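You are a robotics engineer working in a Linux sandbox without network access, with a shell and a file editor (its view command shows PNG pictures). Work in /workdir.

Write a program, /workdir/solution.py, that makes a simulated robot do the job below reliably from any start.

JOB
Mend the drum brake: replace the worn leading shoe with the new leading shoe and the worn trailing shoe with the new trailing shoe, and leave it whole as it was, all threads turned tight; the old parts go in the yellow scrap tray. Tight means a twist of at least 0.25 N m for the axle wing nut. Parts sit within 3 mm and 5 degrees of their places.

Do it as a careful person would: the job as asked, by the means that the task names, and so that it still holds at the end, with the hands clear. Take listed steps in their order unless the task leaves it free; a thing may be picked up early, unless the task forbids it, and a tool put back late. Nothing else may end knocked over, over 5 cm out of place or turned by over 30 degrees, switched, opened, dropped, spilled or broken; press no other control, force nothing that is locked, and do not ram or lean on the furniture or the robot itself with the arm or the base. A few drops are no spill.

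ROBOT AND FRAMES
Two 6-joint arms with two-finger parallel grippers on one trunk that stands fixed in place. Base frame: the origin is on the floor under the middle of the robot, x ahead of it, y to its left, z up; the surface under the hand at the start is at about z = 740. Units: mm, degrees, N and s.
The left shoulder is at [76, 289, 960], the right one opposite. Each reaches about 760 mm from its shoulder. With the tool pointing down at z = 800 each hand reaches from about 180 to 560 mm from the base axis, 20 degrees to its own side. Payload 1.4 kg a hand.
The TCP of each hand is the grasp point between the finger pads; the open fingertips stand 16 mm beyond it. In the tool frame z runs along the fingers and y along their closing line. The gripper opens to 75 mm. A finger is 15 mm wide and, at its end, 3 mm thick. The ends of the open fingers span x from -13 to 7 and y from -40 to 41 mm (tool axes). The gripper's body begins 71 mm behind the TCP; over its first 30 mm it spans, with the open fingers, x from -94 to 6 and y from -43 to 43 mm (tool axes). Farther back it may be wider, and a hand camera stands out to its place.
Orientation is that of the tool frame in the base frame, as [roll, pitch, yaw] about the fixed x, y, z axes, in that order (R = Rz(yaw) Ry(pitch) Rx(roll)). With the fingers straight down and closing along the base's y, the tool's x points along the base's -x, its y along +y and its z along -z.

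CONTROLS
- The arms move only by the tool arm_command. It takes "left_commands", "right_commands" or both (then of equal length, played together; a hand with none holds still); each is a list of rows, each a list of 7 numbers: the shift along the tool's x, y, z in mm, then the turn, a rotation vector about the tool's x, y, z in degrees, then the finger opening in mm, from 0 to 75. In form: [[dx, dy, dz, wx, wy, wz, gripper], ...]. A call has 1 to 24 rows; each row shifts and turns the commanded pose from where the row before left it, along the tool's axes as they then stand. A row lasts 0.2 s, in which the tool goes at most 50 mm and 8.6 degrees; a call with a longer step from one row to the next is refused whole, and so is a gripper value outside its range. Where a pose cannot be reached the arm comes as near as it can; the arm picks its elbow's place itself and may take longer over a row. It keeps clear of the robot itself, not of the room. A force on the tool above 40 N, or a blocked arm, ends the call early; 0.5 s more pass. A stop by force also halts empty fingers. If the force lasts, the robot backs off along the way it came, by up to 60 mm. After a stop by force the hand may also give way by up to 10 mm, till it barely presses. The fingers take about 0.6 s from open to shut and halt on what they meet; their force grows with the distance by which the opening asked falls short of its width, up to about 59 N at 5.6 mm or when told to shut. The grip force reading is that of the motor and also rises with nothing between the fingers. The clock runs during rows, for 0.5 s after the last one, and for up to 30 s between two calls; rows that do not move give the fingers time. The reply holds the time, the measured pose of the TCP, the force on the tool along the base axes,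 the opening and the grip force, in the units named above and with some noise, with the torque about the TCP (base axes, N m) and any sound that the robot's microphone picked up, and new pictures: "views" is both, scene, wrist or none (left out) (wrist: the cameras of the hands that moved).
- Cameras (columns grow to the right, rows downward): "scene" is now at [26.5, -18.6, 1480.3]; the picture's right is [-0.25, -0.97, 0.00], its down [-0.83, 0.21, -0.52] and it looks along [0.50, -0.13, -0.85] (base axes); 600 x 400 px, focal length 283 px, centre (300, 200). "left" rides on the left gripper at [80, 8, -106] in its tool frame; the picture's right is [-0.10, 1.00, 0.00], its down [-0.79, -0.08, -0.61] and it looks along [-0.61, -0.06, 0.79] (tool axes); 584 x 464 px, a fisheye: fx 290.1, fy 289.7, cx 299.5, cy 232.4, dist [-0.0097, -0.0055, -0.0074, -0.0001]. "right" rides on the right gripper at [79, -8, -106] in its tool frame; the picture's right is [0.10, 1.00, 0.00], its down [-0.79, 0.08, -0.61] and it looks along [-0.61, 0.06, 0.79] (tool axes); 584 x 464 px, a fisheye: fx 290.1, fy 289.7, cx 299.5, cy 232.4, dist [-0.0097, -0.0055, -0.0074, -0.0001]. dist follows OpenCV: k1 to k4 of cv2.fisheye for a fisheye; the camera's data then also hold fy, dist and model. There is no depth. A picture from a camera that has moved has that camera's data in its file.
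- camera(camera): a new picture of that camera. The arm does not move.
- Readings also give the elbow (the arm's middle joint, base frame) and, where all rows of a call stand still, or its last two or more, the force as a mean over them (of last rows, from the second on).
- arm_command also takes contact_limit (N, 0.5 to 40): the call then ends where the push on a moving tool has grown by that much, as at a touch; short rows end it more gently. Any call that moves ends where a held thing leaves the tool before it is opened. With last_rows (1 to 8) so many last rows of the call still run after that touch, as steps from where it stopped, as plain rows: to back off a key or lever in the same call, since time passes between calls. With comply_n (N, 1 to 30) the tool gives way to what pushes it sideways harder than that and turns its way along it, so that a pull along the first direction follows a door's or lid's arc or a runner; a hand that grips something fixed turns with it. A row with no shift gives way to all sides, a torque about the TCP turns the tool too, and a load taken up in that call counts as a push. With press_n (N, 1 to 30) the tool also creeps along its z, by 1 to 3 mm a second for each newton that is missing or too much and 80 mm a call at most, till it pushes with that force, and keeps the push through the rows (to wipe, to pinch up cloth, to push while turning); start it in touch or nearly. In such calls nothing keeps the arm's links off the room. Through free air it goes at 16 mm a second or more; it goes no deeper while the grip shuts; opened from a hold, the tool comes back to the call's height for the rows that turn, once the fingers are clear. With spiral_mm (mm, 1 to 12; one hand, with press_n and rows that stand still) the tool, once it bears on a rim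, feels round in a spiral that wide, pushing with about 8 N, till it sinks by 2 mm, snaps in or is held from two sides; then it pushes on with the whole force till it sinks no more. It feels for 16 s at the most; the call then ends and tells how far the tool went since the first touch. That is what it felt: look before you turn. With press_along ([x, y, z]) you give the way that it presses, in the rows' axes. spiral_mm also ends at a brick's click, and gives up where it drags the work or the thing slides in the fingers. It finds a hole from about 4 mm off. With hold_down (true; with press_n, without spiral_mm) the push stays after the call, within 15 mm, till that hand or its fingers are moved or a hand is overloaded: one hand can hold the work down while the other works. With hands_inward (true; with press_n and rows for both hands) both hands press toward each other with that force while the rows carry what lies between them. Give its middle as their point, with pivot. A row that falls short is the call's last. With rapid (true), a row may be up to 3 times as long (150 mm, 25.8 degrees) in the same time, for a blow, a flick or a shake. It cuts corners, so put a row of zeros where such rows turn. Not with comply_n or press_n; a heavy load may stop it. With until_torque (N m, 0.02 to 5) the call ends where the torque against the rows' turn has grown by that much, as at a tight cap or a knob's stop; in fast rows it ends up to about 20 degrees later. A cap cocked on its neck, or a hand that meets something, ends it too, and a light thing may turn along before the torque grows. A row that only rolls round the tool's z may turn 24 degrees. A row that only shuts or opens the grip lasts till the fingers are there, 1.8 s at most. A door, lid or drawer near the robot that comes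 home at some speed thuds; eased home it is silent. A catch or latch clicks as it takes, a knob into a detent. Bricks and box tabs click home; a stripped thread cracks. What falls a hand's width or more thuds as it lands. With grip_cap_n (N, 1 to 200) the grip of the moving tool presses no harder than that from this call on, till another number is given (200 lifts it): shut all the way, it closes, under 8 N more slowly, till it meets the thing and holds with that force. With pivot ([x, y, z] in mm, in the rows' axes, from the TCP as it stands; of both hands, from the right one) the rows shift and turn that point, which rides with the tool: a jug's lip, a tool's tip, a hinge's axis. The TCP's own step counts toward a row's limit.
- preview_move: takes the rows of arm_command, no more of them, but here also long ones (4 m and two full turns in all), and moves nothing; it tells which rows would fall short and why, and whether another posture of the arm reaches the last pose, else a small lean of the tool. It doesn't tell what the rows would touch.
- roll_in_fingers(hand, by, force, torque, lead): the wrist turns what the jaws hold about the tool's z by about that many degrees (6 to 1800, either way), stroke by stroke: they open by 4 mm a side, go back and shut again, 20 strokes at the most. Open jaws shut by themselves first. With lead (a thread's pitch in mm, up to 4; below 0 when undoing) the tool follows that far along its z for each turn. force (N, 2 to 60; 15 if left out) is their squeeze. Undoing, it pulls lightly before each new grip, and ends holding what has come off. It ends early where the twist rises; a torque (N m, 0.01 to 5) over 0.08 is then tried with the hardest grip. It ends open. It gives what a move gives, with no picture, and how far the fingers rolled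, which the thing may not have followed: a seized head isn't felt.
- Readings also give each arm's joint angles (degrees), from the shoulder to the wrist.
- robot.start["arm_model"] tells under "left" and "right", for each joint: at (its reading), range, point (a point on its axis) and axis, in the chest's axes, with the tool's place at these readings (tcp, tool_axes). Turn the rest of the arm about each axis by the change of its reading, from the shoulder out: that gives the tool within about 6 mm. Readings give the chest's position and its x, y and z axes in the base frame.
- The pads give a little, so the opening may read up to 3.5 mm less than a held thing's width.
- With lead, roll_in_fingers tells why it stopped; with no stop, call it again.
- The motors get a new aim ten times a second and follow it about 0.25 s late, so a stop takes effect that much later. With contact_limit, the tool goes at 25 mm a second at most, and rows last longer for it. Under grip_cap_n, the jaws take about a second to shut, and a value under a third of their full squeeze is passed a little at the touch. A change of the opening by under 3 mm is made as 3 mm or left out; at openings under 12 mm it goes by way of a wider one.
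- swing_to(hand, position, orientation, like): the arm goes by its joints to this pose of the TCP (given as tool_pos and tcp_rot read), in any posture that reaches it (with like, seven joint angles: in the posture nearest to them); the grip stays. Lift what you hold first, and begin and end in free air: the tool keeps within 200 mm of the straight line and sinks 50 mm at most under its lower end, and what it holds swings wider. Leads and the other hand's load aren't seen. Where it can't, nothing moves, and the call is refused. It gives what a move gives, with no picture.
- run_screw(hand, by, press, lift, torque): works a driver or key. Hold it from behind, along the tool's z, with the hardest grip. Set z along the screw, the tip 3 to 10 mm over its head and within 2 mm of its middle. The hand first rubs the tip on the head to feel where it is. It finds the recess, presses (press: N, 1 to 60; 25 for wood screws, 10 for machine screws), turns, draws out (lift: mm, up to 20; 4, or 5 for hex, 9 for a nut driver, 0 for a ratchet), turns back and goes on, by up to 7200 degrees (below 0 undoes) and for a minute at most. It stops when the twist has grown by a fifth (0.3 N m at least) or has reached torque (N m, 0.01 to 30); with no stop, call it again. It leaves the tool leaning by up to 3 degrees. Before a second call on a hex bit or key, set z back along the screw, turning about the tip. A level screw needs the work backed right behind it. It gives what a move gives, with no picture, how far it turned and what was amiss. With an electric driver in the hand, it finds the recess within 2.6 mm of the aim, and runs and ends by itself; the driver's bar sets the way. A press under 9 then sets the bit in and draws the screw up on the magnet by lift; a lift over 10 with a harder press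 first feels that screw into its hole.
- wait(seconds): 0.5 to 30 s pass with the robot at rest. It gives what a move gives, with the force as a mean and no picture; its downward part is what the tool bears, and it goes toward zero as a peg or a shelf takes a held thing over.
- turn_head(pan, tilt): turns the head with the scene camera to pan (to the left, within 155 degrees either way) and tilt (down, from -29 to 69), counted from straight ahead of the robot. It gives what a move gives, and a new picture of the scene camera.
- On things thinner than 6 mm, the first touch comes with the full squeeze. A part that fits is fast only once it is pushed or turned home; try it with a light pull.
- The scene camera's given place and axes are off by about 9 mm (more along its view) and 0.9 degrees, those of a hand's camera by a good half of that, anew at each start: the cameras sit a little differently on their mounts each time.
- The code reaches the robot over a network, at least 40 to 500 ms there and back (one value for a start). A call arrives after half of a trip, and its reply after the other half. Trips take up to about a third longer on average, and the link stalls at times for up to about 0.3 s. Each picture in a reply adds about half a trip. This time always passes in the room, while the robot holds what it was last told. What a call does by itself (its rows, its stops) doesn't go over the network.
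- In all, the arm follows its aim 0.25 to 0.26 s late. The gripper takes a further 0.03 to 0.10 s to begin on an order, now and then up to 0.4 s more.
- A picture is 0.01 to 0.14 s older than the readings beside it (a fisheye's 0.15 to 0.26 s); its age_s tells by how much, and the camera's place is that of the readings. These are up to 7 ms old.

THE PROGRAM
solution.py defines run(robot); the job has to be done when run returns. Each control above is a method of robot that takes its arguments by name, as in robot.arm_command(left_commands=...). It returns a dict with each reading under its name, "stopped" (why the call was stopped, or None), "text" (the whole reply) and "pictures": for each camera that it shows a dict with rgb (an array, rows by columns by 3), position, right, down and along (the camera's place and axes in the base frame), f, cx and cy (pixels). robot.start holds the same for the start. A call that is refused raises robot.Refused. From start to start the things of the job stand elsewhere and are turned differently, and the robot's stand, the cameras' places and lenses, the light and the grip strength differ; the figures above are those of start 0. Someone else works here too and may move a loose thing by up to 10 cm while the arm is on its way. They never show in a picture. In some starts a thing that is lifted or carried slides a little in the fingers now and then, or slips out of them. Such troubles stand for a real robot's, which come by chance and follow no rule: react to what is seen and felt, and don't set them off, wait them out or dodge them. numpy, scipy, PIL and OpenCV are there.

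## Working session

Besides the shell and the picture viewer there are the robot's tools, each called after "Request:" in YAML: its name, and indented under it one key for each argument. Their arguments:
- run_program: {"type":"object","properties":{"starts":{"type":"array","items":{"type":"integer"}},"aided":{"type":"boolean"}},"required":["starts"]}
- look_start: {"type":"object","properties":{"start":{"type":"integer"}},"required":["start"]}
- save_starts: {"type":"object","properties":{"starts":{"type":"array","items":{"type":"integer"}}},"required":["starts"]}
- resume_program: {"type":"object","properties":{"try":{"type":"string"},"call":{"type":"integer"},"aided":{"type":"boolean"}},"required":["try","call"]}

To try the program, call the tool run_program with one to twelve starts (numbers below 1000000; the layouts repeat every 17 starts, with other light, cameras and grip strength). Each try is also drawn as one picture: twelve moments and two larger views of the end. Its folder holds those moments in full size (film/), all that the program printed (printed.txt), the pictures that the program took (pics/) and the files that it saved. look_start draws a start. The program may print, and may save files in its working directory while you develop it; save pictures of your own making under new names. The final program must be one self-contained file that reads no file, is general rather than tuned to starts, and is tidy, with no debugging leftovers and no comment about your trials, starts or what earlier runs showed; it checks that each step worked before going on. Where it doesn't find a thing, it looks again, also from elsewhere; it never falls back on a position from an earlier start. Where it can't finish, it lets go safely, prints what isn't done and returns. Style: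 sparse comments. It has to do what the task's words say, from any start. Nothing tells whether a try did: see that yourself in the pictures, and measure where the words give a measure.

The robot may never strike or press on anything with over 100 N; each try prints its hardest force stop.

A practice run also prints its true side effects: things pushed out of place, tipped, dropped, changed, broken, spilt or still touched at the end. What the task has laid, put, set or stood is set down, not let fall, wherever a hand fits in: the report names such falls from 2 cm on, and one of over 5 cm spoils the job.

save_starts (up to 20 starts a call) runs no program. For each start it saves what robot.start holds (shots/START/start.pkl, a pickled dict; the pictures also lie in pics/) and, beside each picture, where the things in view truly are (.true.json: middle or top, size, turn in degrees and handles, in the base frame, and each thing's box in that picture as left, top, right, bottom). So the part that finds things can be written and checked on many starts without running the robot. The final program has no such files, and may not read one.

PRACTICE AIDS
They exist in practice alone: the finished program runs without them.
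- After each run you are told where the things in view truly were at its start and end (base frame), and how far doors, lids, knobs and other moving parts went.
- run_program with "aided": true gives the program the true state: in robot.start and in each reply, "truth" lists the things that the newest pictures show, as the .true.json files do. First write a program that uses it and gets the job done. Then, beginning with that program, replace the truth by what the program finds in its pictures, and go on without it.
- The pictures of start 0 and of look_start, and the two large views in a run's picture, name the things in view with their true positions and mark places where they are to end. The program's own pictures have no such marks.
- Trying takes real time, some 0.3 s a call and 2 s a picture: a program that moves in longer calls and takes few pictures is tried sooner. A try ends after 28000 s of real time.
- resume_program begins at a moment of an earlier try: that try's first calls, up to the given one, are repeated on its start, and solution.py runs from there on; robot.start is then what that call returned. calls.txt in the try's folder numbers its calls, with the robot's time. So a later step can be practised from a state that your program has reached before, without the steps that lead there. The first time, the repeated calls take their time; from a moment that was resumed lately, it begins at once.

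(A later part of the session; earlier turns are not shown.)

```bash
cd /workdir; cat src/p5_task.py | head -520
```

```text
# ---------------------------------------------------------------- the job

TIGHT = 0.45  # N m


class Job:
    def __init__(self, robot):
        self.robot, self.belief = robot, Belief()
        self.left, self.right = self.hands = [Hand(robot, side, self.belief) for side in ('left', 'right')]
        self.near = self.active = self.left

        thing = partial(Thing, self.belief)

        def shoe(side, new):
            name = '%s %s shoe' % ('new' if new else 'worn', 'trailing' if side > 0 else 'leading')
            return thing(name, shoe_shape(side, new), 55, SHOE_Z, play=(1.3, 1.5, 2.5, 1.3), weight=0.8,
                         rests=[pose([0, 0, 8.8])], twin=shoe_shape(-side, new).moved(pose(R=rot(z=184 * side))),
                         holds=[([*polar(47.9, a * side), 10], [*polar(1, a * side), 0], 7.3) for a in (90, 60, 120)])

        self.brake = thing('brake', None, 105)
        self.tray = thing('tray', box_shape(77.5, 97.5, 35, 12), 125, period=180)
        self.board = thing('board', box_shape(150, 150, 9, 150), 210, period=90)
        self.nut = thing('nut', nut_shape(), 28, NUT_Z + THREAD, play=(2.5, 4, 9, 180), weight=0.4, slide=4,
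                         rests=[pose()] + [pose([0, 0, 9.6], rot(y=-90) @ rot(z=90 + a)) for a in (-16, 16)],
                         holds=[([0, 0, 18], [1, 0, 0], 46.5)])
        self.nut.seat = pose([0, 0, NUT_Z])
        self.drum = thing('drum', drum_shape(), 64, DRUM_Z, play=(2, 1.8, 2.5, 180), weight=4.7, period=20,
                          holds=[([0, 0, 52], [*polar(1, a), 0], 53.5) for a in (90, 30, 150)])
        self.spring = thing('spring', spring_shape(), 38, SPRING_Z, play=(1.8, 1.8, 4.5, 4), squeeze=30, slide=3.5,
                            rests=[pose([0, 0, 6.6], rot(y=13)), pose([0, 0, 1.7], rot(x=180))], topple=65,
                            holds=[([HOLE[0], 0, -4], [0, 1, 0], 63.8), ([0, 0, 0], [0, 1, 0], 45)])
        self.worn, self.new = ({side: shoe(side, new) for side in (-1, 1)} for new in (False, True))
        self.shoes = [*self.worn.values(), *self.new.values()]
        self.parts = [self.drum, self.spring, self.nut, *self.shoes]
        for part in (self.nut, self.drum, self.spring, *self.worn.values()):
            part.host = self.brake
        self.dress()

    def steps(self):
        steps = [('find the things', self.survey), ('take off the nut', self.remove_nut),
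                 ('take off the drum', self.remove_drum), ('take out the spring', self.remove_spring)]
        for side in (-1, 1):
            steps += [('scrap the ' + self.worn[side].name, partial(self.scrap_shoe, side)),
                      ('fit the ' + self.new[side].name, partial(self.fit_shoe, side))]
        return steps + [('refit the spring', self.fit_spring), ('refit the drum', self.fit_drum),
                        ('put on the nut', self.fit_nut), ('tighten the nut', self.tighten),
                        ('take the hands away', self.clear)]

    def attempt(self, step):
        why = None
        for _ in range(12):
            try:
                if why:
                    self.recover(self.active)
                return step()
            except Mishap as mishap:
                why = mishap
                note('MISHAP', why)
        raise Trouble(why)

    def recover(self, hand):
        """Free the hand unless it still holds its part, and look for a part that it has lost."""
        part = hand.held
        if part and hand.inspect(hand.snap()) and hand.width > 2:
            return
        if part:
            part.put(hand.pose @ hand.in_hand, 30)
        hand.held, hand.load = None, 0.0
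        hand.set_grip(hand.opening)
        if part and norm((part.pose - self.brake.pose)[:2, 3]) < 60:
            hand.travel(hand.viewpoint(apply(self.brake.pose, part.home[:3, 3]), 220))
            self.settle(hand, part)
        elif part:
            self.find(hand, part)

    def let_go(self):
        """Set down whatever is still held, and take the hands away."""
        hand = self.active
        with suppress(Trouble, Mishap, self.robot.Refused):
            if hand.held:
                self.park(hand)
        with suppress(Mishap, self.robot.Refused):
            hand.held, hand.load = None, 0.0
            hand.set_grip(hand.opening)
            self.clear()

    def clear(self):
        for hand in self.hands:
            if hand.pose[2, 3] < 975 or hand.sign * hand.pose[1, 3] < 250:
                hand.withdraw()

    # ------------------------------------------------------------ looking

    def dress(self):
        """Give the brake the looks of what is mounted on it."""
        parts = [self.drum] if self.drum.host else [part for part in (self.spring, *self.shoes) if part.host]
        self.brake.shape = Shape(base_shape() if self.drum.host else plate_shape(),
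                                 *[part.shape.moved(part.seat) for part in parts])

    def axle(self, hand):
        shape = Shape()
        shape.cylinder((0, 0), 4, 50, AXLE_TOP)
        return [(shape, inv(hand.camera) @ self.brake.pose)]

    def check_hold(self, hand):
        hand.picture = hand.snap()
        if hand.held and not hand.inspect(hand.picture, self.axle(hand)):
            raise Mishap('the %s is not seen in the fingers' % hand.held.name)

    def look(self, hand, thing):
        """Take a picture and learn from it; tells whether the thing is about where it was expected."""
        self.check_hold(hand)
        return hand.locate(thing.host or thing, hand.picture, [self.nut] if self.nut.host else [])

    def measure(self, hand, part, sigma, turns=(0,)):
        """A part's pose in the brake, from the last picture, or None."""
        M = inv(hand.camera) @ self.brake.pose
        prior, others = M @ part.seat, hand.blockers() + self.axle(hand)
        fit = best_fit(hand.picture, part.shape, prior, np.diag(np.square(sigma)), others, 8, variants(prior, turns))
        return inv(M) @ fit.pose if fit.support > 0.5 else None

    def settle(self, hand, part):
        """See how a part has come to rest in the brake, or else where it has gone."""
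        part.host, part.seat = self.brake, part.home
        self.dress()
        self.look(hand, self.brake)
        turns = range(-90, 90, 6) if part is self.nut else range(-12, 13, 3)
        seat = self.measure(hand, part, [2, 2, 4, 5, 5, max(turns)], turns)
        note('seat', seat)
        if seat is None:
            part.put(part.pose, 30)
            self.dress()
            self.find(hand, part)
        else:
            part.seat = seat
            self.dress()

    def find(self, hand, thing, around=None):
        """Search for a thing from one viewpoint after another."""
        thing = thing.host or thing
        expected = thing.pose if around is None else around
        centre, over_brake = np.r_[expected[:2, 3], TABLE], apply(self.brake.pose, [0, 0, 48])
        half, step = (60, 12) if thing is self.brake else (thing.period / 2, 20)
        turns = yaw_of(expected) + np.arange(step / 2 - half, half, step)
        alike = [other for side in (-1, 1) for one, other in permutations((self.worn[side], self.new[side])) if one is thing]

        def seek(areas):
            hand.picture = hand.snap()
            return search(hand.picture, hand.camera, thing, areas, turns, hand.blockers(*alike), 0.5 if thing.radius > 60 else 0.85)

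        for shift in ((0, 0), (-80, 0), (0, 100), (0, -100), (80, 0), (-80, 150), (-80, -150)):
            point = centre + [*shift, 0]
            view = hand.viewpoint(point + [0, 0, 40 * (thing is self.brake)], 290)
            if hand.slack(view) < 0 or norm((point - hand.base)[:2]) < 230 or point[1] < min(centre[1], self.right.base[1]):
                continue
            hand.travel(view)
            by_brake = around is None and thing in self.parts and norm(point - over_brake) < 140
            T = seek([(point, 150)] + [(over_brake, 60)] * int(by_brake))
            if T is not None and len(thing.rests) > 1:
                close = hand.viewpoint(T[:3, 3], 190)
                if self.fits(hand, thing, raised(close, -10)):
                    hand.travel(close)
                    hand.go(close, step=15)
                    T = seek([(T[:3, 3] - [0, 0, 5], 15)])
            if T is None:
                continue
            if thing in self.parts:
                thing.put(T, 10, 5, 5)
            else:
                thing.put(pose([*T[:2, 3], TABLE], rot(z=yaw_of(T))), 10)
            if hand.locate(thing, hand.picture):
                return
        raise Trouble('the %s was not found' % thing.name)

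    def survey(self):
        self.clear()
        missing = [(self.brake, range(-75, 76, 15)), (self.tray, range(-90, 90, 10)), (self.board, range(-40, 50, 10))]
        for pan, tilt in ((0, 60), (20, 55), (-20, 55)):
            pic = Picture(self.robot.turn_head(pan=pan, tilt=tilt)['pictures']['scene'])
            for thing, turns in missing:
                T = search(pic, pic.place, thing, [(np.array([480, 0, TABLE]), 480)], turns)
                if T is not None:
                    thing.put(pose([*T[:2, 3], TABLE], rot(z=yaw_of(T))), 10, turn=2)
            missing = [(thing, turns) for thing, turns in missing if thing.origin is None]
            if not missing:
                break
        else:
            raise Trouble('the %s was not found' % missing[0][0].name)
        self.near = min(self.hands, key=lambda hand: norm(self.brake.pose[:3, 3] - hand.base))
        for hand, thing in ((self.right, self.tray), (self.left, self.board)):
            pictures = [self.use(hand).picture]
            for target in (self.brake, thing):
                hand.travel(hand.viewpoint(apply(target.pose, [0, 0, 40]) - [60 * (target is self.board), 0, 0], 300))
                pictures.append(hand.snap())
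                hand.calibrate(pictures)
                if not hand.locate(target, pictures[-1]) and target is not self.board:
                    self.find(hand, target)
        for side, shoe in self.new.items():
            self.find(self.left, shoe, shifted(self.board.pose, [-90, -30, 0]))
            shoe.spot = shoe.pose @ pose([0, 10 * side, 0]) @ inv(shoe.rests[0])
            self.worn[side].spot = self.tray_spot(side)
        for part in (self.drum, self.spring, self.nut):
            part.spot = next(self.free_spots(self.near, part), None)
            if part.spot is None:
                raise Trouble('there is no room for the ' + part.name)
        self.drum.spot = self.drum.spot @ pose(R=rot(z=-self.azimuth(self.near, self.brake)))

    def tray_spot(self, side):
        flip = 180 * (abs(self.azimuth(self.right, self.tray)) > 110)
        return self.tray.pose @ pose([0, 0, 4], rot(z=flip)) @ pose([0, 14 * side, 0])

    def free_spots(self, hand, part):
        """Empty places on the table that face away from the shoulder, the best first."""
        grid = np.array(list(product(np.arange(205 + part.radius, 460, 10), range(-280, 281, 10))))
        reach = norm(grid - hand.base[:2])
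        way = (grid - hand.base[:2]) / reach[:, None]
        room = np.min([reach - 230, 490 - reach, grid[:, 0] - 30 * way[:, 0] - DECK[0, 0],
                       grid[:, 0] - 138 * way[:, 0] - DECK[1, 0]], 0)
        for thing, half in ((self.brake, (75, 80)), (self.tray, (80, 100)), (self.board, (150, 150))):
            local = apply(inv(thing.pose), np.c_[grid, np.full(len(grid), TABLE)])[:, :2]
            room = np.minimum(room, norm(np.maximum(abs(local) - half, 0)) - part.radius - 10)
        for other in self.parts:
            for back in (0, 60, 120) if other is self.drum else (0,):
                if other is not part and other.spot is not None:
                    room = np.minimum(room, norm(grid - way * back - other.spot[:2, 3]) - other.radius - part.radius - 10)
        order = np.argsort(norm(grid - self.brake.pose[:2, 3]) / 100 - np.minimum(room, 25))
        return (pose([*grid[i], TABLE], rot(z=bearing(way[i]))) for i in order if room[i] > 0)

    def roomy_spot(self, hand, part):
        """A place at which the hand can lean far enough both ways to turn a part over."""
        def allows(spot, z, lean, yaws):
            return [self.fits(hand, part, spot @ tool([0, 0, z], yaw, lean)) for yaw in yaws]

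        for spot, turn in product(self.free_spots(hand, part), (0, 30, -30, 60, -60)):
            spot = spot @ pose(R=rot(z=turn))
            if all(allows(spot, 19, 42, (-10, 10))) and any(allows(spot, 60, -63, range(-120, 121, 30))):
                return spot
        return part.spot

    # ------------------------------------------------------------ handling

    def use(self, hand):
        if hand is not self.active:
            self.clear()
        self.active = hand
        return hand

    def azimuth(self, hand, thing):
        """The yaw, in a thing's own frame, at which the hand faces it."""
        return wrap(bearing(thing.pose[:3, 3] - hand.base) - yaw_of(thing.pose))

    def choose(self, hand, grasp, *places):
        """The least leaning form of a grasp with which the hand reaches all these poses of a part."""
        for lean in range(20, 46, 2):
            if min(hand.slack(T @ grasp(lean)) for T in places) > 7:
                return grasp(lean)
        raise Trouble('a place is out of reach')

    def fits(self, hand, part, T):
        """Whether the open hand can take a pose at a part without meeting anything else."""
        P = apply(T, hand_points(hand.opening))
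        things = [self.brake, self.tray, self.board] + [other for other in self.parts if other is not part and not other.host]
        return (P[:, 2].min() > TABLE - 1 and hand.slack(T) > 3
                and all(thing.shape.distance(apply(inv(thing.pose), P)) > -1.5 for thing in things))

    def approach(self, hand, thing, goal, height):
        """Come down to some height over a goal that moves with a thing, watching that thing."""
        if hand.slack(goal()) < 0:
            raise Trouble('the %s is out of reach' % thing.name)
        hand.travel(goal())
        if self.look(hand, thing):
            hand.go(*[hand.eased(T) for T in stages(hand.pose, raised(goal(), height), 20, 7.5)], within=2)
            if self.look(hand, thing):
                return
        self.find(hand, thing)
        raise Mishap('the %s was not where it had been' % thing.name)

    def pick(self, hand, part, grasp, opening, width, lift):
        if hand.held is not part:
            hand.opening = opening
            if not part.host and not self.fits(hand, part, part.pose @ grasp):
                self.rearrange(hand, part)
                raise Mishap('the %s does not lie right' % part.name)
            self.take(hand, part, grasp, width, lift)
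        self.check_grasp(hand, grasp)

    def take(self, hand, part, grasp, width, lift):
        hand.grip = hand.opening
        self.approach(hand, part, lambda: part.pose @ grasp, 22)
        goal = part.pose @ grasp
        hand.go(raised(goal, 9), within=1, step=4)
        hand.go(goal, step=1.5)
        if abs(hand.set_grip(0, part.squeeze) - width) > 2.5:
            raise Mishap('the grip on the %s is wrong' % part.name)
        self.lift(hand, part, lift)

    def check_grasp(self, hand, grasp):
        part, tip = hand.held, pose([0, 0, 12])
        slide = between(grasp @ tip, inv(hand.in_hand) @ tip)
        note('slide', slide)
        if norm(slide[:3]) > part.slide or norm(slide[3:]) > 12:
            self.park(hand)
            raise Mishap('the %s has slid in the fingers' % part.name)

    def lift(self, hand, part, height):
        hand.held, hand.in_hand, hand.load = part, inv(hand.pose) @ part.pose, part.weight
        part.put(part.pose, 10)
        self.dress()
        hand.go(raised(hand.pose, height), step=2 + height / 30)
        self.check_hold(hand)

    def release(self, hand, opening):
        hand.held, hand.load = None, 0.0
        hand.go(hand.pose)
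        hand.set_grip(opening)
        hand.go(hand.eased(raised(hand.pose, 25)), step=4)

    def lay(self, hand, place):
        """Set the held part down, and see that it lies there."""
        part = hand.held
        hand.go(raised(place @ inv(hand.in_hand), 20), step=20, within=3)
        self.check_hold(hand)
        hand.go(raised(place @ inv(hand.in_hand), -4), step=2)
        if (hand.pose @ hand.in_hand - place)[2, 3] > 8:
            raise Mishap('the %s does not come down' % part.name)
        part.put(place, 4, 2, 2, 4)
        self.release(hand, hand.opening)
        if not self.look(hand, part):
            self.find(hand, part)

    def resting_place(self, hand, part, grasps):
        """One of the grasps, and the most level pose in which it can bring the part to its spot."""
        turns = sorted(range(-180, 180, 15), key=lambda a: abs(wrap(a, 180 if part is self.nut else 360)))
        ways = [(part.rests[0], tilt) for tilt in sorted(range(-part.topple, part.topple + 1, 5), key=abs)]
        for (rest, tilt), turn, grasp in product(ways + [(rest, 0) for rest in part.rests[1:]], turns, grasps):
            T = part.spot @ pose(R=rot(z=turn)) @ rest
            if tilt:
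                T = turned(T, rot(*tilt * (T @ grasp)[:3, 1]), T[:3, 3])
                T = raised(T, part.spot[2, 3] - part.shape.bottom(T) + 22 * (abs(tilt) > 45))
            if self.fits(hand, part, T @ grasp):
                note('place', tilt, turn, 180 - tilt_of(T @ grasp), heading(T @ grasp))
                return grasp, T
        return None, None

    def park(self, hand):
        grasp, place = self.resting_place(hand, hand.held, [inv(hand.in_hand)])
        if place is None:
            raise Trouble('the %s cannot be laid down' % hand.held.name)
        hand.travel(place @ grasp)
        self.lay(hand, place)

    def rearrange(self, hand, part):
        """Take a stray part however it can be reached, and leave it so that it comes to lie right."""
        if tilt_of(part.pose) > 60:
            part.spot = self.roomy_spot(hand, part)
        for point, line, width in part.holds:
            hand.opening, grasps = min(width + 13, 75), []
            for lean, turn in product(sorted(range(-40, 46, 5), key=lambda a: abs(a - 20)), (90, -90)):
                T = tool(apply(part.pose, point), bearing(part.pose[:3, :3] @ line) + turn, lean) @ pose([0.7, 0, -9])
                grasps += [inv(part.pose) @ raised(T, up) for up in range(6) if self.fits(hand, part, raised(T, up))][:1]
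            grasp, place = self.resting_place(hand, part, grasps)
            if place is not None:
                note('stray', len(grasps), part.pose @ grasp, 180 - tilt_of(part.pose @ grasp), heading(part.pose @ grasp))
                self.take(hand, part, grasp, width, 28)
                return self.park(hand)
        raise Trouble('the %s cannot be picked up' % part.name)

    def insert(self, hand, grasp, home, point, entry, sink, push):
        """Feel the held part into its home; at a point of it, it meets its mate some way above that."""
        def aim(height, offset=(0, 0)):
            return self.brake.pose @ shifted(home, [*offset, height]) @ inv(hand.in_hand)

        def sunk():
            T = inv(self.brake.pose @ home) @ hand.pose @ hand.in_hand
            note('height', apply(T, point) - point, tilt_of(T))
            return apply(T, point)[2] - point[2] < entry - sink and tilt_of(T) < 12

        down = (0, 0, -push)
        self.approach(hand, self.brake, lambda: aim(0), entry + 14)
        self.check_grasp(hand, grasp)
        hand.go(aim(entry + 4), within=1, step=3)
        self.look(hand, self.brake)
        hand.go(aim(entry + 2.5), within=0.8, step=3)
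        hand.go(aim(entry - 1.5), step=0.7)
        hand.go(aim(entry - 1.5), push=down)
        for k in np.arange(84).reshape(4, -1):
            if sunk():
                break
            hand.go(*[aim(entry - 1.5, offset) for offset in polar(1.5 + k / 16, 52 * k)], push=down)
        if sunk():
            hand.go(aim(0), step=2.5)
            hand.load = 0.0
            hand.go(aim(0), push=down)
            self.look(hand, self.brake)
        if not sunk():
            hand.load = hand.held.weight
            raise Mishap('the %s does not go in' % hand.held.name)

    def leave(self, hand, opening):
        """Let go of the held part in the brake, and see that it is seated."""
        part = hand.held
        self.release(hand, opening)
        self.settle(hand, part)
        if not part.seated:
            raise Mishap('the %s is not seated' % part.name)

    # ------------------------------------------------------------ the nut

    def nut_grasp(self, yaw, lean):
        return pinch([0, 0, 5], yaw, lean, 4.6)

    def read_nut(self, hand):
        """Measure the turn and the height of the nut on its axle."""
        if not self.look(hand, self.brake):
            raise Mishap('the brake has moved')
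        T = self.measure(hand, self.nut, [0.4, 0.4, 2, 1, 1, 90], range(-90, 90, 6))
        if T is None:
            raise Mishap('the nut is not seen')
        self.nut.seat = pose([0, 0, T[2, 3]], rot(z=yaw_of(T)))

    def face_nut(self, hand):
        """Bring the open fingers down round the nut; returns the lean that the strokes need."""
        centre = self.brake.pose @ pose([0, 0, NUT_Z + THREAD], rot(z=self.azimuth(hand, self.brake)))
        grasp = self.choose(hand, partial(self.nut_grasp, 0), *[centre @ pose(R=rot(z=a)) for a in (-50, 50)])
        hand.grip = hand.opening = 70
        self.approach(hand, self.brake, lambda: pose(self.nut.pose[:3, 3], centre[:3, :3]) @ grasp, 25)
        self.read_nut(hand)
        return 180 - tilt_of(grasp)

    def arc(self, hand, lean, end):
        """Poses of the hand round the nut, from its present heading to another."""
        yaws = np.linspace(heading(hand.pose), end, 2 + int(abs(heading(hand.pose) - end) / 14))[1:]
        return [hand.eased(pose(self.nut.pose[:3, 3]) @ self.nut_grasp(yaw, lean), 3) for yaw in yaws]

    def grip_nut(self, hand, lean, least):
        """Take the nut by its hub or by the tips of its wings, at the first heading from the least on."""
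        wing = yaw_of(self.nut.pose)
        start = least + (wing - least) % 90
        by_hub = abs(wrap(start - wing, 180)) < 45
        hand.go(*self.arc(hand, lean, start), step=4, turn=16, within=2.2, rapid=True)
        if abs(hand.set_grip(0, 200) - (17.7 if by_hub else 46.5)) > 3:
            raise Mishap('the grip on the nut is wrong')
        return by_hub

    def turn_nut(self, hand, lean, end, **options):
        before = heading(hand.pose)
        stopped = hand.follow(self.arc(hand, lean, end), **options)
        turn = heading(hand.pose) - before
        self.nut.seat = self.nut.seat @ pose([0, 0, turn * PITCH / 360], rot(z=turn))
        note('turn', round(before), round(turn), hand.width, hand.twist, stopped, self.nut.seat[2, 3])
        return stopped

    def unscrew(self, hand):
        lean, middle = self.face_nut(hand), bearing(self.brake.pose[:3, 3] - hand.base)
        for count in range(45):
            by_hub = self.grip_nut(hand, lean, middle - 55)
            self.turn_nut(hand, lean, middle + 46)
            if by_hub and self.nut.seat[2, 3] > NUT_Z + THREAD - 0.7:
                low = hand.pose
                hand.go(hand.eased(raised(low, 12), 2), step=2)
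                rise = (hand.pose - low)[2, 3]
                note('pull', rise)
                if rise > 4:
                    self.nut.seat, hand.opening = raised(self.nut.seat, rise), 45
                    return self.lift(hand, self.nut, 12)
                hand.go(low, step=3)
            hand.set_grip(70)
            if count < 2 or count % 3 == 1:
                self.read_nut(hand)
        raise Trouble('the nut does not come off')

    def remove_nut(self):
        hand = self.use(self.near)
        if self.nut.host:
            self.unscrew(hand)
        if hand.held:
            self.park(hand)

    def fit_nut(self):
        hand, nut = self.use(self.near), self.nut
        if nut.seated:
            return
        yaw = 180 * (abs(heading(inv(hand.in_hand)) if hand.held else self.azimuth(hand, nut)) > 90)
        nut.home = pose([0, 0, NUT_Z + THREAD], rot(z=self.azimuth(hand, self.brake) + 30 - yaw))
        grasp = self.choose(hand, partial(self.nut_grasp, yaw), self.brake.pose @ raised(nut.home, 25))
        self.pick(hand, nut, grasp, 45, 17.7, 20)
        self.insert(hand, grasp, nut.home @ pose([*polar(1.3, yaw), 0]), [0, 0, 0], 9.3, 3.5, 2.5)
        self.leave(hand, 70)

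    def wring(self, hand, lean, limit, twist):
        """Turn on in small steps; tells whether the twist was reached with the grip intact."""
        width = hand.width
        for _ in range(20):
            if heading(hand.pose) < limit:
                break
            self.turn_nut(hand, lean, heading(hand.pose) - 6, turn=2)
            if hand.width < width - 2:
                break
            if hand.twist > twist:
                return True
        return False

    def tighten(self):
        """Under load the hub slips until the edges of the fingers meet the wings, so no stroke is short."""
        hand, idle = self.use(self.near), [0.1]
        lean, middle = self.face_nut(hand), bearing(self.brake.pose[:3, 3] - hand.base)
        for count in range(45):
            self.grip_nut(hand, lean, middle - 20)
            met = self.turn_nut(hand, lean, min(middle - 46, heading(hand.pose) - 50), turn=5, until_torque=0.2)
            idle.append(hand.twist)
            tight = met and self.wring(hand, lean, middle - 68, np.median(idle) + TIGHT)
            hand.set_grip(70)
            if met or count % 3 == 2 or self.nut.seat[2, 3] < NUT_Z + 1.2:
                self.read_nut(hand)
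            if tight and self.nut.seat[2, 3] < NUT_Z + 2:
                return
            if tight:
                raise Trouble('the nut is stuck above its seat')
        raise Trouble('the nut does not come tight')
```

```bash
cd /workdir; cat src/p5_task.py | sed -n 520,610p; cat src/p0_geom.py
```

```text
    # ------------------------------------------------------------ the drum

    def pick_drum(self, hand):
        yaw = self.azimuth(hand, self.brake)
        grasp = self.choose(hand, lambda lean: pinch([0, 0, 43], yaw, lean, 4.6), self.brake.pose @ raised(self.drum.home, 85))
        self.pick(hand, self.drum, grasp, 75, 53.5, 85 if self.drum.host else 20)
        return grasp

    def remove_drum(self):
        hand = self.use(self.near)
        if self.drum.host:
            self.pick_drum(hand)
        if hand.held:
            self.park(hand)

    def fit_drum(self):
        hand = self.use(self.near)
        if not self.drum.seated:
            self.insert(hand, self.pick_drum(hand), self.drum.home, [0, 0, 11], 68, 4, 3)
            self.leave(hand, 75)

    # ------------------------------------------------------------ the spring

    def remove_spring(self):
        hand = self.use(self.near)
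        if self.spring.host:
            grasp = self.choose(hand, lambda lean: pinch([0, 0, -4.2], 0, lean, 1), raised(self.spring.pose, 25))
            self.pick(hand, self.spring, grasp, 56, 45, 22)
        if hand.held:
            self.park(hand)

    def fit_spring(self):
        hand, spring = self.use(self.near), self.spring
        if spring.seated:
            return
        if spring.host:
            self.remove_spring()
        grasp = self.choose(hand, lambda lean: pinch([HOLE[0], 0, -2.8], 0, lean, 4), self.brake.pose @ raised(spring.home, 25))
        self.pick(hand, spring, grasp, 75, 63.8, 20)
        self.insert(hand, grasp, shifted(spring.home, [-1.6, 0, 0]), [HOLE[0], 0, 0], 9.4, 2.4, 1.5)
        self.leave(hand, 69)

    # ------------------------------------------------------------ the shoes

    def pick_shoe(self, hand, shoe, side):
        yaw = 0.7 * self.azimuth(hand, self.brake)
        grasp = self.choose(hand, lambda lean: pinch([*polar(47.9, yaw + 90 * side), 1.5], yaw, lean, 5.5),
                            self.brake.pose @ raised(shoe.home, 28))
        self.pick(hand, shoe, grasp, 21, 7.3, 28)
        return grasp

    def scrap_shoe(self, side):
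        hand, shoe = self.use(self.right), self.worn[side]

        def scrapped():
            return not shoe.host and not hand.held and (abs(apply(inv(self.tray.pose) @ shoe.pose, [0, 30 * side, 0])[:2]) < (50, 70)).all()

        def place():
            shoe.spot = self.tray_spot(side)
            return shoe.spot @ shoe.rests[0]

        if not scrapped():
            self.pick_shoe(hand, shoe, side)
            self.approach(hand, self.tray, lambda: place() @ inv(hand.in_hand), 70)
            self.lay(hand, place())
        if not scrapped():
            raise Mishap('the %s is not in the tray' % shoe.name)

    def fit_shoe(self, side):
        hand, shoe, eye = self.use(self.left), self.new[side], np.r_[EYE * [1, side], 0]
        if not shoe.seated:
            self.insert(hand, self.pick_shoe(hand, shoe, side), turned(shoe.home, rot(z=-2 * side), eye), eye, 19, 3.5, 2.5)
            hand.go(self.brake.pose @ turned(shoe.home, rot(z=1.5 * side), eye) @ inv(hand.in_hand), turn=0.6)
            self.leave(hand, 21)


def run(robot):
    job = Job(robot)
    steps = job.steps()
    for i, (_, step) in enumerate(steps):
        try:
            job.attempt(step)
        except (Trouble, robot.Refused) as why:
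            job.let_go()
            print('Stopped: %s. Not done: %s.' % (why, '; '.join(name for name, _ in steps[i:])))
            return
    print('Both shoes are changed, and the nut is tight.')
"""Change the shoes of a drum brake with two soft arms, guided by models fitted in the hand cameras."""
from contextlib import suppress
from functools import partial
from itertools import permutations, product

import cv2
import numpy as np
from scipy.spatial import ConvexHull
from scipy.spatial.transform import Rotation

TABLE = 740.0
DOWN = np.diag([-1.0, 1.0, -1.0])


class Trouble(Exception):
    """The job cannot go on."""


class Mishap(Exception):
    """A step went wrong and may be tried again."""


# ---------------------------------------------------------------- geometry

def rot(x=0.0, y=0.0, z=0.0):
    return Rotation.from_rotvec([x, y, z], degrees=True).as_matrix()


def rotvec(R):
    return Rotation.from_matrix(R).as_rotvec(degrees=True)


def pose(p=(0, 0, 0), R=None):
    T = np.eye(4)
    T[:3, 3] = p
    if R is not None:
        T[:3, :3] = R
    return T


def inv(T):
    return pose(-T[:3, :3].T @ T[:3, 3], T[:3, :3].T)


def apply(T, P):
    return np.asarray(P, float) @ T[:3, :3].T + T[:3, 3]


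def shifted(T, d):
    return pose(T[:3, 3] + d, T[:3, :3])


def raised(T, dz):
    return shifted(T, [0, 0, dz])


def nudged(T, x):
    """T moved by a shift and a rotation vector, both in its own axes."""
    return T @ pose(x[:3], rot(*x[3:]))


def between(A, B):
    D = inv(A) @ B
    return np.r_[D[:3, 3], rotvec(D[:3, :3])]


def blend(A, B, t):
    return pose(A[:3, 3] + t * (B[:3, 3] - A[:3, 3]), A[:3, :3] @ rot(*t * rotvec(A[:3, :3].T @ B[:3, :3])))


def stages(A, B, step, turn):
    way = between(A, B)
    n = int(max(1, np.ceil(norm(way[:3]) / step), np.ceil(norm(way[3:]) / turn)))
    return [blend(A, B, i / n) for i in range(1, n + 1)]


def turned(T, R, point):
    return pose(point + R @ (T[:3, 3] - point), R @ T[:3, :3])


def norm(v):
    return np.linalg.norm(v, axis=-1)


def wrap(a, period=360):
    return (a + period / 2) % period - period / 2


def polar(r, a):
    a = np.radians(a)
    return np.stack([r * np.cos(a), r * np.sin(a)], -1)


def bearing(v):
    return np.degrees(np.arctan2(v[1], v[0]))


def yaw_of(T):
    return np.degrees(np.arctan2(T[1, 0] - T[0, 1], T[0, 0] + T[1, 1]))


def tilt_of(T):
    return np.degrees(np.arccos(np.clip(T[2, 2], -1, 1)))


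def tool(p, yaw, lean=0.0):
    """Fingers down, then leant away from the camera, which looks along the yaw."""
    return pose(p, rot(z=yaw) @ rot(y=-lean) @ DOWN)


def pinch(point, yaw, lean, back):
    """The tool with the low corner of its fingertips level with a point, and some way behind it."""
    return tool(np.subtract(point, [*polar(back, yaw), 0]), yaw, lean) @ pose([-6.1, 0, -16])


def heading(T):
    return wrap(bearing(T[:3, 1]) - 90)


# ---------------------------------------------------------------- arm kinematics

SHOULDER, UPPER, FORE, LINK = 20.0, 264.0, 252.3, 74.1
WRIST, LENS = np.array([44.0, 0.0, 166.3]), np.array([80.0, 0.0, -106.0])
GUARDED = np.array([[0, 0, 0], LENS, [-44, 0, -100], -WRIST])
DECK = np.array([[226, 850], [194, 875], [245, 905], [225, 905]])  # x or z that each must pass to clear the robot
STIFFNESS = np.array([75.0, 75, 75, 14, 14, 14])  # N m per radian
DRAG = np.array([0.2, 0.42, 0.27, 0.3, 0.3, 0.22])  # degrees by which friction holds each joint back


def arm_pose(base, q):
    """q: bearing, bends of the shoulder, elbow and wrist, swing and roll."""
    slopes = np.cumsum(q[1:4])
    out, up = np.array([UPPER, FORE, LINK]) @ polar(1, slopes)[:, ::-1]
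    R = rot(z=q[0]) @ rot(y=slopes[2]) @ rot(x=q[4]) @ rot(z=-q[5])
    return pose(base + [*polar(SHOULDER + out, q[0]), up] + R @ WRIST, R)


def arm_angles(base, T):
    w = T[:3, 3] - T[:3, :3] @ WRIST - base
    az = bearing(w)
    R = rot(z=-az) @ T[:3, :3]
    link = bearing([R[2, 2], R[0, 2]]) % 360
    swing = -np.degrees(np.arcsin(np.clip(R[1, 2], -1, 1)))
    roll = -bearing((rot(x=-swing) @ rot(y=-link) @ R)[:, 0])
    v = np.array([w[2], norm(w[:2]) - SHOULDER]) - polar(LINK, link)
    span = norm(v)
    bend = [np.degrees(np.arccos(np.clip((a * a + span * span - b * b) / (2 * a * span), -1, 1)))
            for a, b in ((UPPER, FORE), (FORE, UPPER))]
    return np.array([az, bearing(v) - bend[0], sum(bend), link - bearing(v) - bend[1], swing, roll]), span


def arm_slack(base, T):
    """How far a pose is from the arm's limits, in millimetres or degrees."""
    q, span = arm_angles(base, T)
    return min(UPPER + FORE - span, span - 150, 88 - abs(q[3] - 13.8), 80 - abs(q[4]), 118 - abs(q[5]),
               *(apply(T, GUARDED)[:, ::2] - DECK).max(1))


def arm_yield(base, q, force, point):
    """By how many degrees the joints must aim ahead to exert a force at a point of the tool."""
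    at = apply(arm_pose(base, q), point)
    work = np.array([(apply(arm_pose(base, q + 0.01 * e), point) - at) @ force for e in np.eye(6)])
    return np.degrees(work / 1000 / np.radians(0.01) / STIFFNESS)
```

```bash
cd /workdir; cat src/p1_shape.py src/p2_models.py
```

```text
# ---------------------------------------------------------------- shapes

SKIP, ANY, LIGHT, DARK, BLUE, WARM, RED, DOT = range(8)


def along(P, step, *tags):
    P = np.asarray(P, float)
    s = np.r_[0, np.cumsum(norm(np.diff(P, axis=0)))]
    n = max(2, int(s[-1] / step))
    at = (np.arange(n) + 0.5) * s[-1] / n
    i = np.searchsorted(s, at) - 1
    T = (P[i + 1] - P[i]) / (s[i + 1] - s[i])[:, None]
    return np.c_[P[i] + T * (at - s[i])[:, None], T, np.tile(tags, (n, 1))]


class Shape:
    """Edges to look for and convex solids that may hide them.

    Outlines run anticlockwise; the kind of an edge tells how its inside differs from its outside.
    """

    def __init__(self, *parts):
        self.edges, self.tubes, self.solids = [], [], []
        for part in parts:
            self.edges += part.edges
            self.tubes += part.tubes
            self.solids += part.solids

    def moved(self, T):
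        """A copy that is shifted, and turned about z or mirrored."""
        copy, R = Shape(), T[:3, :3]
        copy.edges, copy.tubes = ([np.c_[apply(T, E[:, :3]), E[:, 3:6] @ R.T * np.linalg.det(R), E[:, 6:]] for E in part]
                                  for part in (self.edges, self.tubes))
        for planes, circle in self.solids:
            normals = planes[:, :3] @ R.T
            copy.solids.append((np.c_[normals, planes[:, 3] + normals @ T[:3, 3]],
                                None if circle is None else np.r_[apply(T, [*circle[:2], 0])[:2], circle[2]]))
        return copy

    def curve(self, P, front, back=None, step=2.5):
        self.edges.append(along(P, step, front, front if back is None else back))

    def tube(self, P, r, kind, step=2.0):
        self.tubes.append(along(P, step, r, kind))

    def line(self, a, b, front, back=None, cut=1.0, step=2.5):
        a, b = np.asarray(a, float), np.asarray(b, float)
        d = (b - a) / norm(b - a) * cut
        self.curve([a + d, b - d], front, back, step)

    def arc(self, c, r, z, front, back=None, span=(0, 360), step=2.5):
        self.curve(np.c_[c + polar(r, np.linspace(*span, 121)), np.full(121, z)], front, back, step)

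    def outline(self, corners, z, front, back=None, cut=1.0, step=2.5):
        for a, b in zip(corners, np.roll(corners, -1, 0)):
            self.line([*a, z], [*b, z], front, back, cut, step)

    def dots(self, P):
        for t in ([1, 0, 0], [0, 1, 0]):
            self.edges.append(np.c_[P, np.tile([*t, DOT, DOT], (len(P), 1))])

    def cylinder(self, c, r, z0, z1, side=SKIP):
        self.solids.append((np.array([[0, 0, 1, z1], [0, 0, -1, -z0]], float), np.r_[c, r]))
        if side:
            self.tube([[*c, z0 + 1], [*c, z1 - 1]], r, side)

    def block(self, P):
        planes = np.unique(np.round(ConvexHull(P).equations, 4), axis=0)
        self.solids.append((planes * [1, 1, 1, -1], None))

    def prism(self, corners, z0, z1):
        self.block([[*c, z] for c in corners for z in (z0, z1)])

    def band(self, r0, r1, span, z0, z1, pieces):
        cuts = np.linspace(*span, pieces + 1)
        for a, b in zip(cuts, cuts[1:]):
            inner = r0 / np.cos(np.radians(b - a) / 2)
            self.prism([polar(inner, a), polar(inner, b), *polar(r1, np.linspace(a, b, 3))], z0, z1)

    def seen_from(self, eye):
        E = np.vstack([np.zeros((0, 8))] + self.edges)
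        facing = (np.cross(E[:, 3:6], [0, 0, 1]) * (eye - E[:, :3])).sum(1) > 0
        out = [np.c_[E[:, :6], np.where(facing, E[:, 6], E[:, 7])]]
        for tube in self.tubes:
            P, T, r = tube[:, :3], tube[:, 3:6], tube[:, 6:7]
            aside = np.cross(T, eye - P)
            sine = np.minimum(r / norm(aside)[:, None], 1)
            aside /= norm(aside)[:, None]
            for s in (1, -1):
                rim = P + r * (s * aside * np.sqrt(1 - sine ** 2) + np.cross(aside, T) * sine)
                out.append(np.c_[rim, s * T, tube[:, 7]])
        E = np.vstack(out)
        E = E[(E[:, 6] != SKIP) & ~self.hides(E[:, :3], eye, -0.4)]
        return E[:, :3], E[:, 3:6], E[:, 6].astype(int)

    def hides(self, P, eye, grow):
        d = eye - P
        hidden = np.zeros(len(P), bool)
        for planes, circle in self.solids:
            rate = d @ planes[:, :3].T + 1e-9
            t = (planes[:, 3] + grow - P @ planes[:, :3].T) / rate
            lo, hi = np.where(rate < 0, t, 0).max(1), np.where(rate > 0, t, 1).min(1)
            if circle is not None:
                o = P[:, :2] - circle[:2]
                a, b = (d[:, :2] ** 2).sum(1) + 1e-9, (o * d[:, :2]).sum(1)
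                root = np.sqrt(np.maximum(b * b - a * ((o * o).sum(1) - (circle[2] + grow) ** 2), 0))
                lo, hi = np.maximum(lo, (-b - root) / a), np.minimum(hi, (-b + root) / a)
            hidden |= hi > np.maximum(lo, 0)
        return hidden

    def distance(self, P):
        """Roughly how near the points come to the solids; below zero inside."""
        least = np.inf
        for planes, circle in self.solids:
            gap = (P @ planes[:, :3].T - planes[:, 3]).max(1)
            if circle is not None:
                gap = np.maximum(gap, norm(P[:, :2] - circle[:2]) - circle[2])
            least = min(least, gap.min())
        return least

    def bottom(self, T):
        return apply(T, np.vstack(self.edges + self.tubes)[:, :3])[:, 2].min()


def rectangle(x0, x1, y0, y1):
    return np.array([[x0, y0], [x1, y0], [x1, y1], [x0, y1]], float)


def finger_shape(width):
    shape = Shape()
    for s in (1, -1):
        def at(x, y, z):
            return [x, s * (width / 2 + y), z]
        chain = [at(-47.4, 0, -44.4), at(-7.5, 0, 15.4), at(6.1, 0, 16), at(6.1, 2.65, 16),
                 at(6, 7.5, -10.8), at(6.5, 21.1, -44.4)]
        for a, b in zip(chain, chain[1:]):
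            length = norm(np.subtract(a, b))
            shape.line(*((b, a) if s > 0 else (a, b)), DARK, cut=max(0.8, 0.12 * length), step=min(2, length / 9))
        shape.block(chain[1:5] + [at(-7.5, 2.65, 15.4), at(6, 0, -10.8), at(-25, 0, -10.8), at(-25, 6, -10.8)])
        shape.block([at(6, 0, -10.8), at(6, 7.5, -10.8), at(-25, 0, -10.8), at(-25, 6, -10.8)]
                    + [at(x, y, -71) for x in (7, -66) for y in (0, 33)])
    shape.prism(rectangle(-94, 7, -60, 60), -130, -62)
    return shape


def hand_points(width):
    """Points on the fingers, and a little outside the gripper's body and its camera."""
    rungs = ((16, -7.5, 2.7), (2, -17, 5), (-11, -26, 8), (-28, -38, 16), (-44, -49, 23))
    fingers = [[x, s * (width / 2 + y), z] for z, far, thick in rungs for x, y, s in product((far, 6), (0, thick), (1, -1))]
    body = list(product((-99, -60, -25, 10), (-48, -16, 16, 48), (-66, -105, -150, -195)))
    return np.vstack([fingers, body, LENS + list(product((-20, 20), (-28, 0, 28), (-20, 20)))])


# The brake's frame lies on the table under the axle, with the label toward -x.
DRUM_Z, SHOE_Z, SPRING_Z, NUT_Z, AXLE_TOP = 37.0, 45.0, 49.6, 97.0, 116.0
PITCH, THREAD = 1.5, 9.0
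EYE, HOLE = np.array([36.0, 9.45]), np.array([-15.3, 30.8])
LOOP = np.array([[21.3, 0], [19.8, 8], [15.9, 14.8], [7, 20.5], [0, 21.8], [-8, 24.5], HOLE])


def base_shape():
    shape = Shape()
    shape.outline(rectangle(-75, 75, -80, 80), 12.2, SKIP, BLUE, cut=9, step=4)
    shape.outline(rectangle(-75, 75, -80, 80), 3, BLUE, SKIP, cut=9, step=4)
    shape.outline(rectangle(-72.9, -59, -42.7, 42.7), 12.4, WARM)
    shape.prism(rectangle(-75, 75, -80, 80), 3, 12.2)
    shape.arc((0, 0), 60.1, 30.8, WARM, SKIP, step=4)
    shape.cylinder((0, 0), 60, 31, 35)
    shape.cylinder((0, 0), 5, 95, AXLE_TOP)
    return shape


def plate_shape():
    shape = base_shape()
    shape.arc((0, 0), 60.1, 35.8, ANY, LIGHT, step=4)
    shape.cylinder((0, 0), 5, 50, 95, ANY)
    return shape


def shoe_shape(side, new):
    """A shoe about the axle, eye toward +x, on the left for side 1."""
    shape, dark = Shape(), ANY if new else DARK
    shape.arc((0, 0), 43.9, 8.8, ANY, span=(22, 161))
    shape.arc((0, 0), 43.9, 2.4, SKIP, ANY, span=(32, 158))
    shape.arc((0, 0), 26.7, 2.4, ANY, span=(32, 152))
    shape.arc((0, 0), 26.7, -2.4, SKIP, ANY, span=(32, 152))
    shape.arc((0, 0), 48, 8.8, BLUE if new else ANY, span=(34, 148))
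    for span in ((21, 33), (149, 163)):
        shape.arc((0, 0), 48, 8.8, ANY, dark, span=span)
        shape.arc((0, 0), 48, -8.8, dark, SKIP, span=span)
    shape.arc((0, 0), 51.8, 7.9, ANY, span=(35, 147))
    shape.arc((0, 0), 51.8, -7.9, dark, SKIP, span=(35, 147))
    for r, a in ((51.8, 34), (51.8, 148), (48, 20), (48, 164), (48, 148)):
        shape.line([*polar(r, a), -8], [*polar(r, a), 8], ANY)
    shape.arc(EYE, 8.5, 8.6, ANY, step=2)
    shape.arc(EYE, 4.05, 8.6, ANY, step=1.5)
    shape.cylinder(EYE, 8.5, -8.6, 8.6, ANY)
    shape.arc(HOLE, 2.05, 2.4, DARK, step=1.2)
    pad = rectangle(-42.9, -29, 4.2, 11.8)
    shape.outline(pad, 8.7, ANY, step=2)
    shape.prism(pad, -8.7, 8.7)
    for corner in pad[:2]:
        shape.line([*corner, -8.7], [*corner, 8.7], ANY)
    shape.band(43.9, 48, (20, 164), -8.8, 8.8, 10)
    shape.band(47, 51.8, (34, 148), -7.9, 7.9, 8)
    shape.band(26.7, 45, (20, 164), -2.4, 2.4, 6)
    return shape.moved(np.diag([1, side, 1, 1]))


def spring_shape():
    shape = Shape()
    loop = np.vstack([LOOP[:0:-1] * [1, -1], LOOP])
    shape.tube(np.c_[loop, np.zeros(len(loop))], 1.7, RED)
    for end in loop[[0, -1]]:
        shape.tube([[*end, -8.5], [*end, -1]], 1.6, RED, 1)
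    return shape


def drum_shape():
    shape = Shape()
    shape.arc((0, 0), 64, 24.2, SKIP, LIGHT)
    shape.arc((0, 0), 27, 56.4, LIGHT, SKIP)
    shape.cylinder((0, 0), 57, 0, 23)
    shape.cylinder((0, 0), 64, 21, 23.8)
    shape.cylinder((0, 0), 19, 28, 50, ANY)
    shape.cylinder((0, 0), 27, 50.5, 56.4)
    for r, z in ((60.7, 23.8), (23.4, 56.5)):
        shape.dots(np.c_[polar(r, np.arange(10, 360, 20)), np.full(18, z)])
    return shape


def nut_shape():
    shape = Shape()
    shape.cylinder((0, 0), 9.6, 0, 13.8, ANY)
    shape.arc((0, 0), 9.6, 13.8, ANY, step=2)
    shape.arc((0, 0), 9.6, 0, SKIP)
    wing = np.array([[9.5, 3.3], [12.8, 4.3], [23.2, 14.1], [24, 21.6], [19.7, 24.3], [13.2, 21.1], [9.3, 15.6]])
    for s in (1, -1):
        shape.block([[s * r, y, z] for r, z in wing for y in (-2.2, 2.2)])
        for y in (-2.2, 2.2):
            for a, b in zip(wing, wing[1:]):
                shape.line([s * a[0], y, a[1]], [s * b[0], y, b[1]], ANY, cut=0.6, step=1.5)
        for r, z in wing[2:5]:
            shape.line([s * r, -2.2, z], [s * r, 2.2, z], ANY, cut=0.6, step=1.3)
    return shape


def box_shape(x, y, height, wall):
    shape, corners = Shape(), rectangle(-x, x, -y, y)
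    shape.outline(corners, height, SKIP, WARM, cut=12, step=5)
    shape.outline(corners, 1, WARM, SKIP, cut=12, step=5)
    for s in (1, -1):
        shape.prism(s * rectangle(x - wall, x, -y, y), 0, height)
        shape.prism(s * rectangle(-x, x, y - wall, y), 0, height)
    return shape
```

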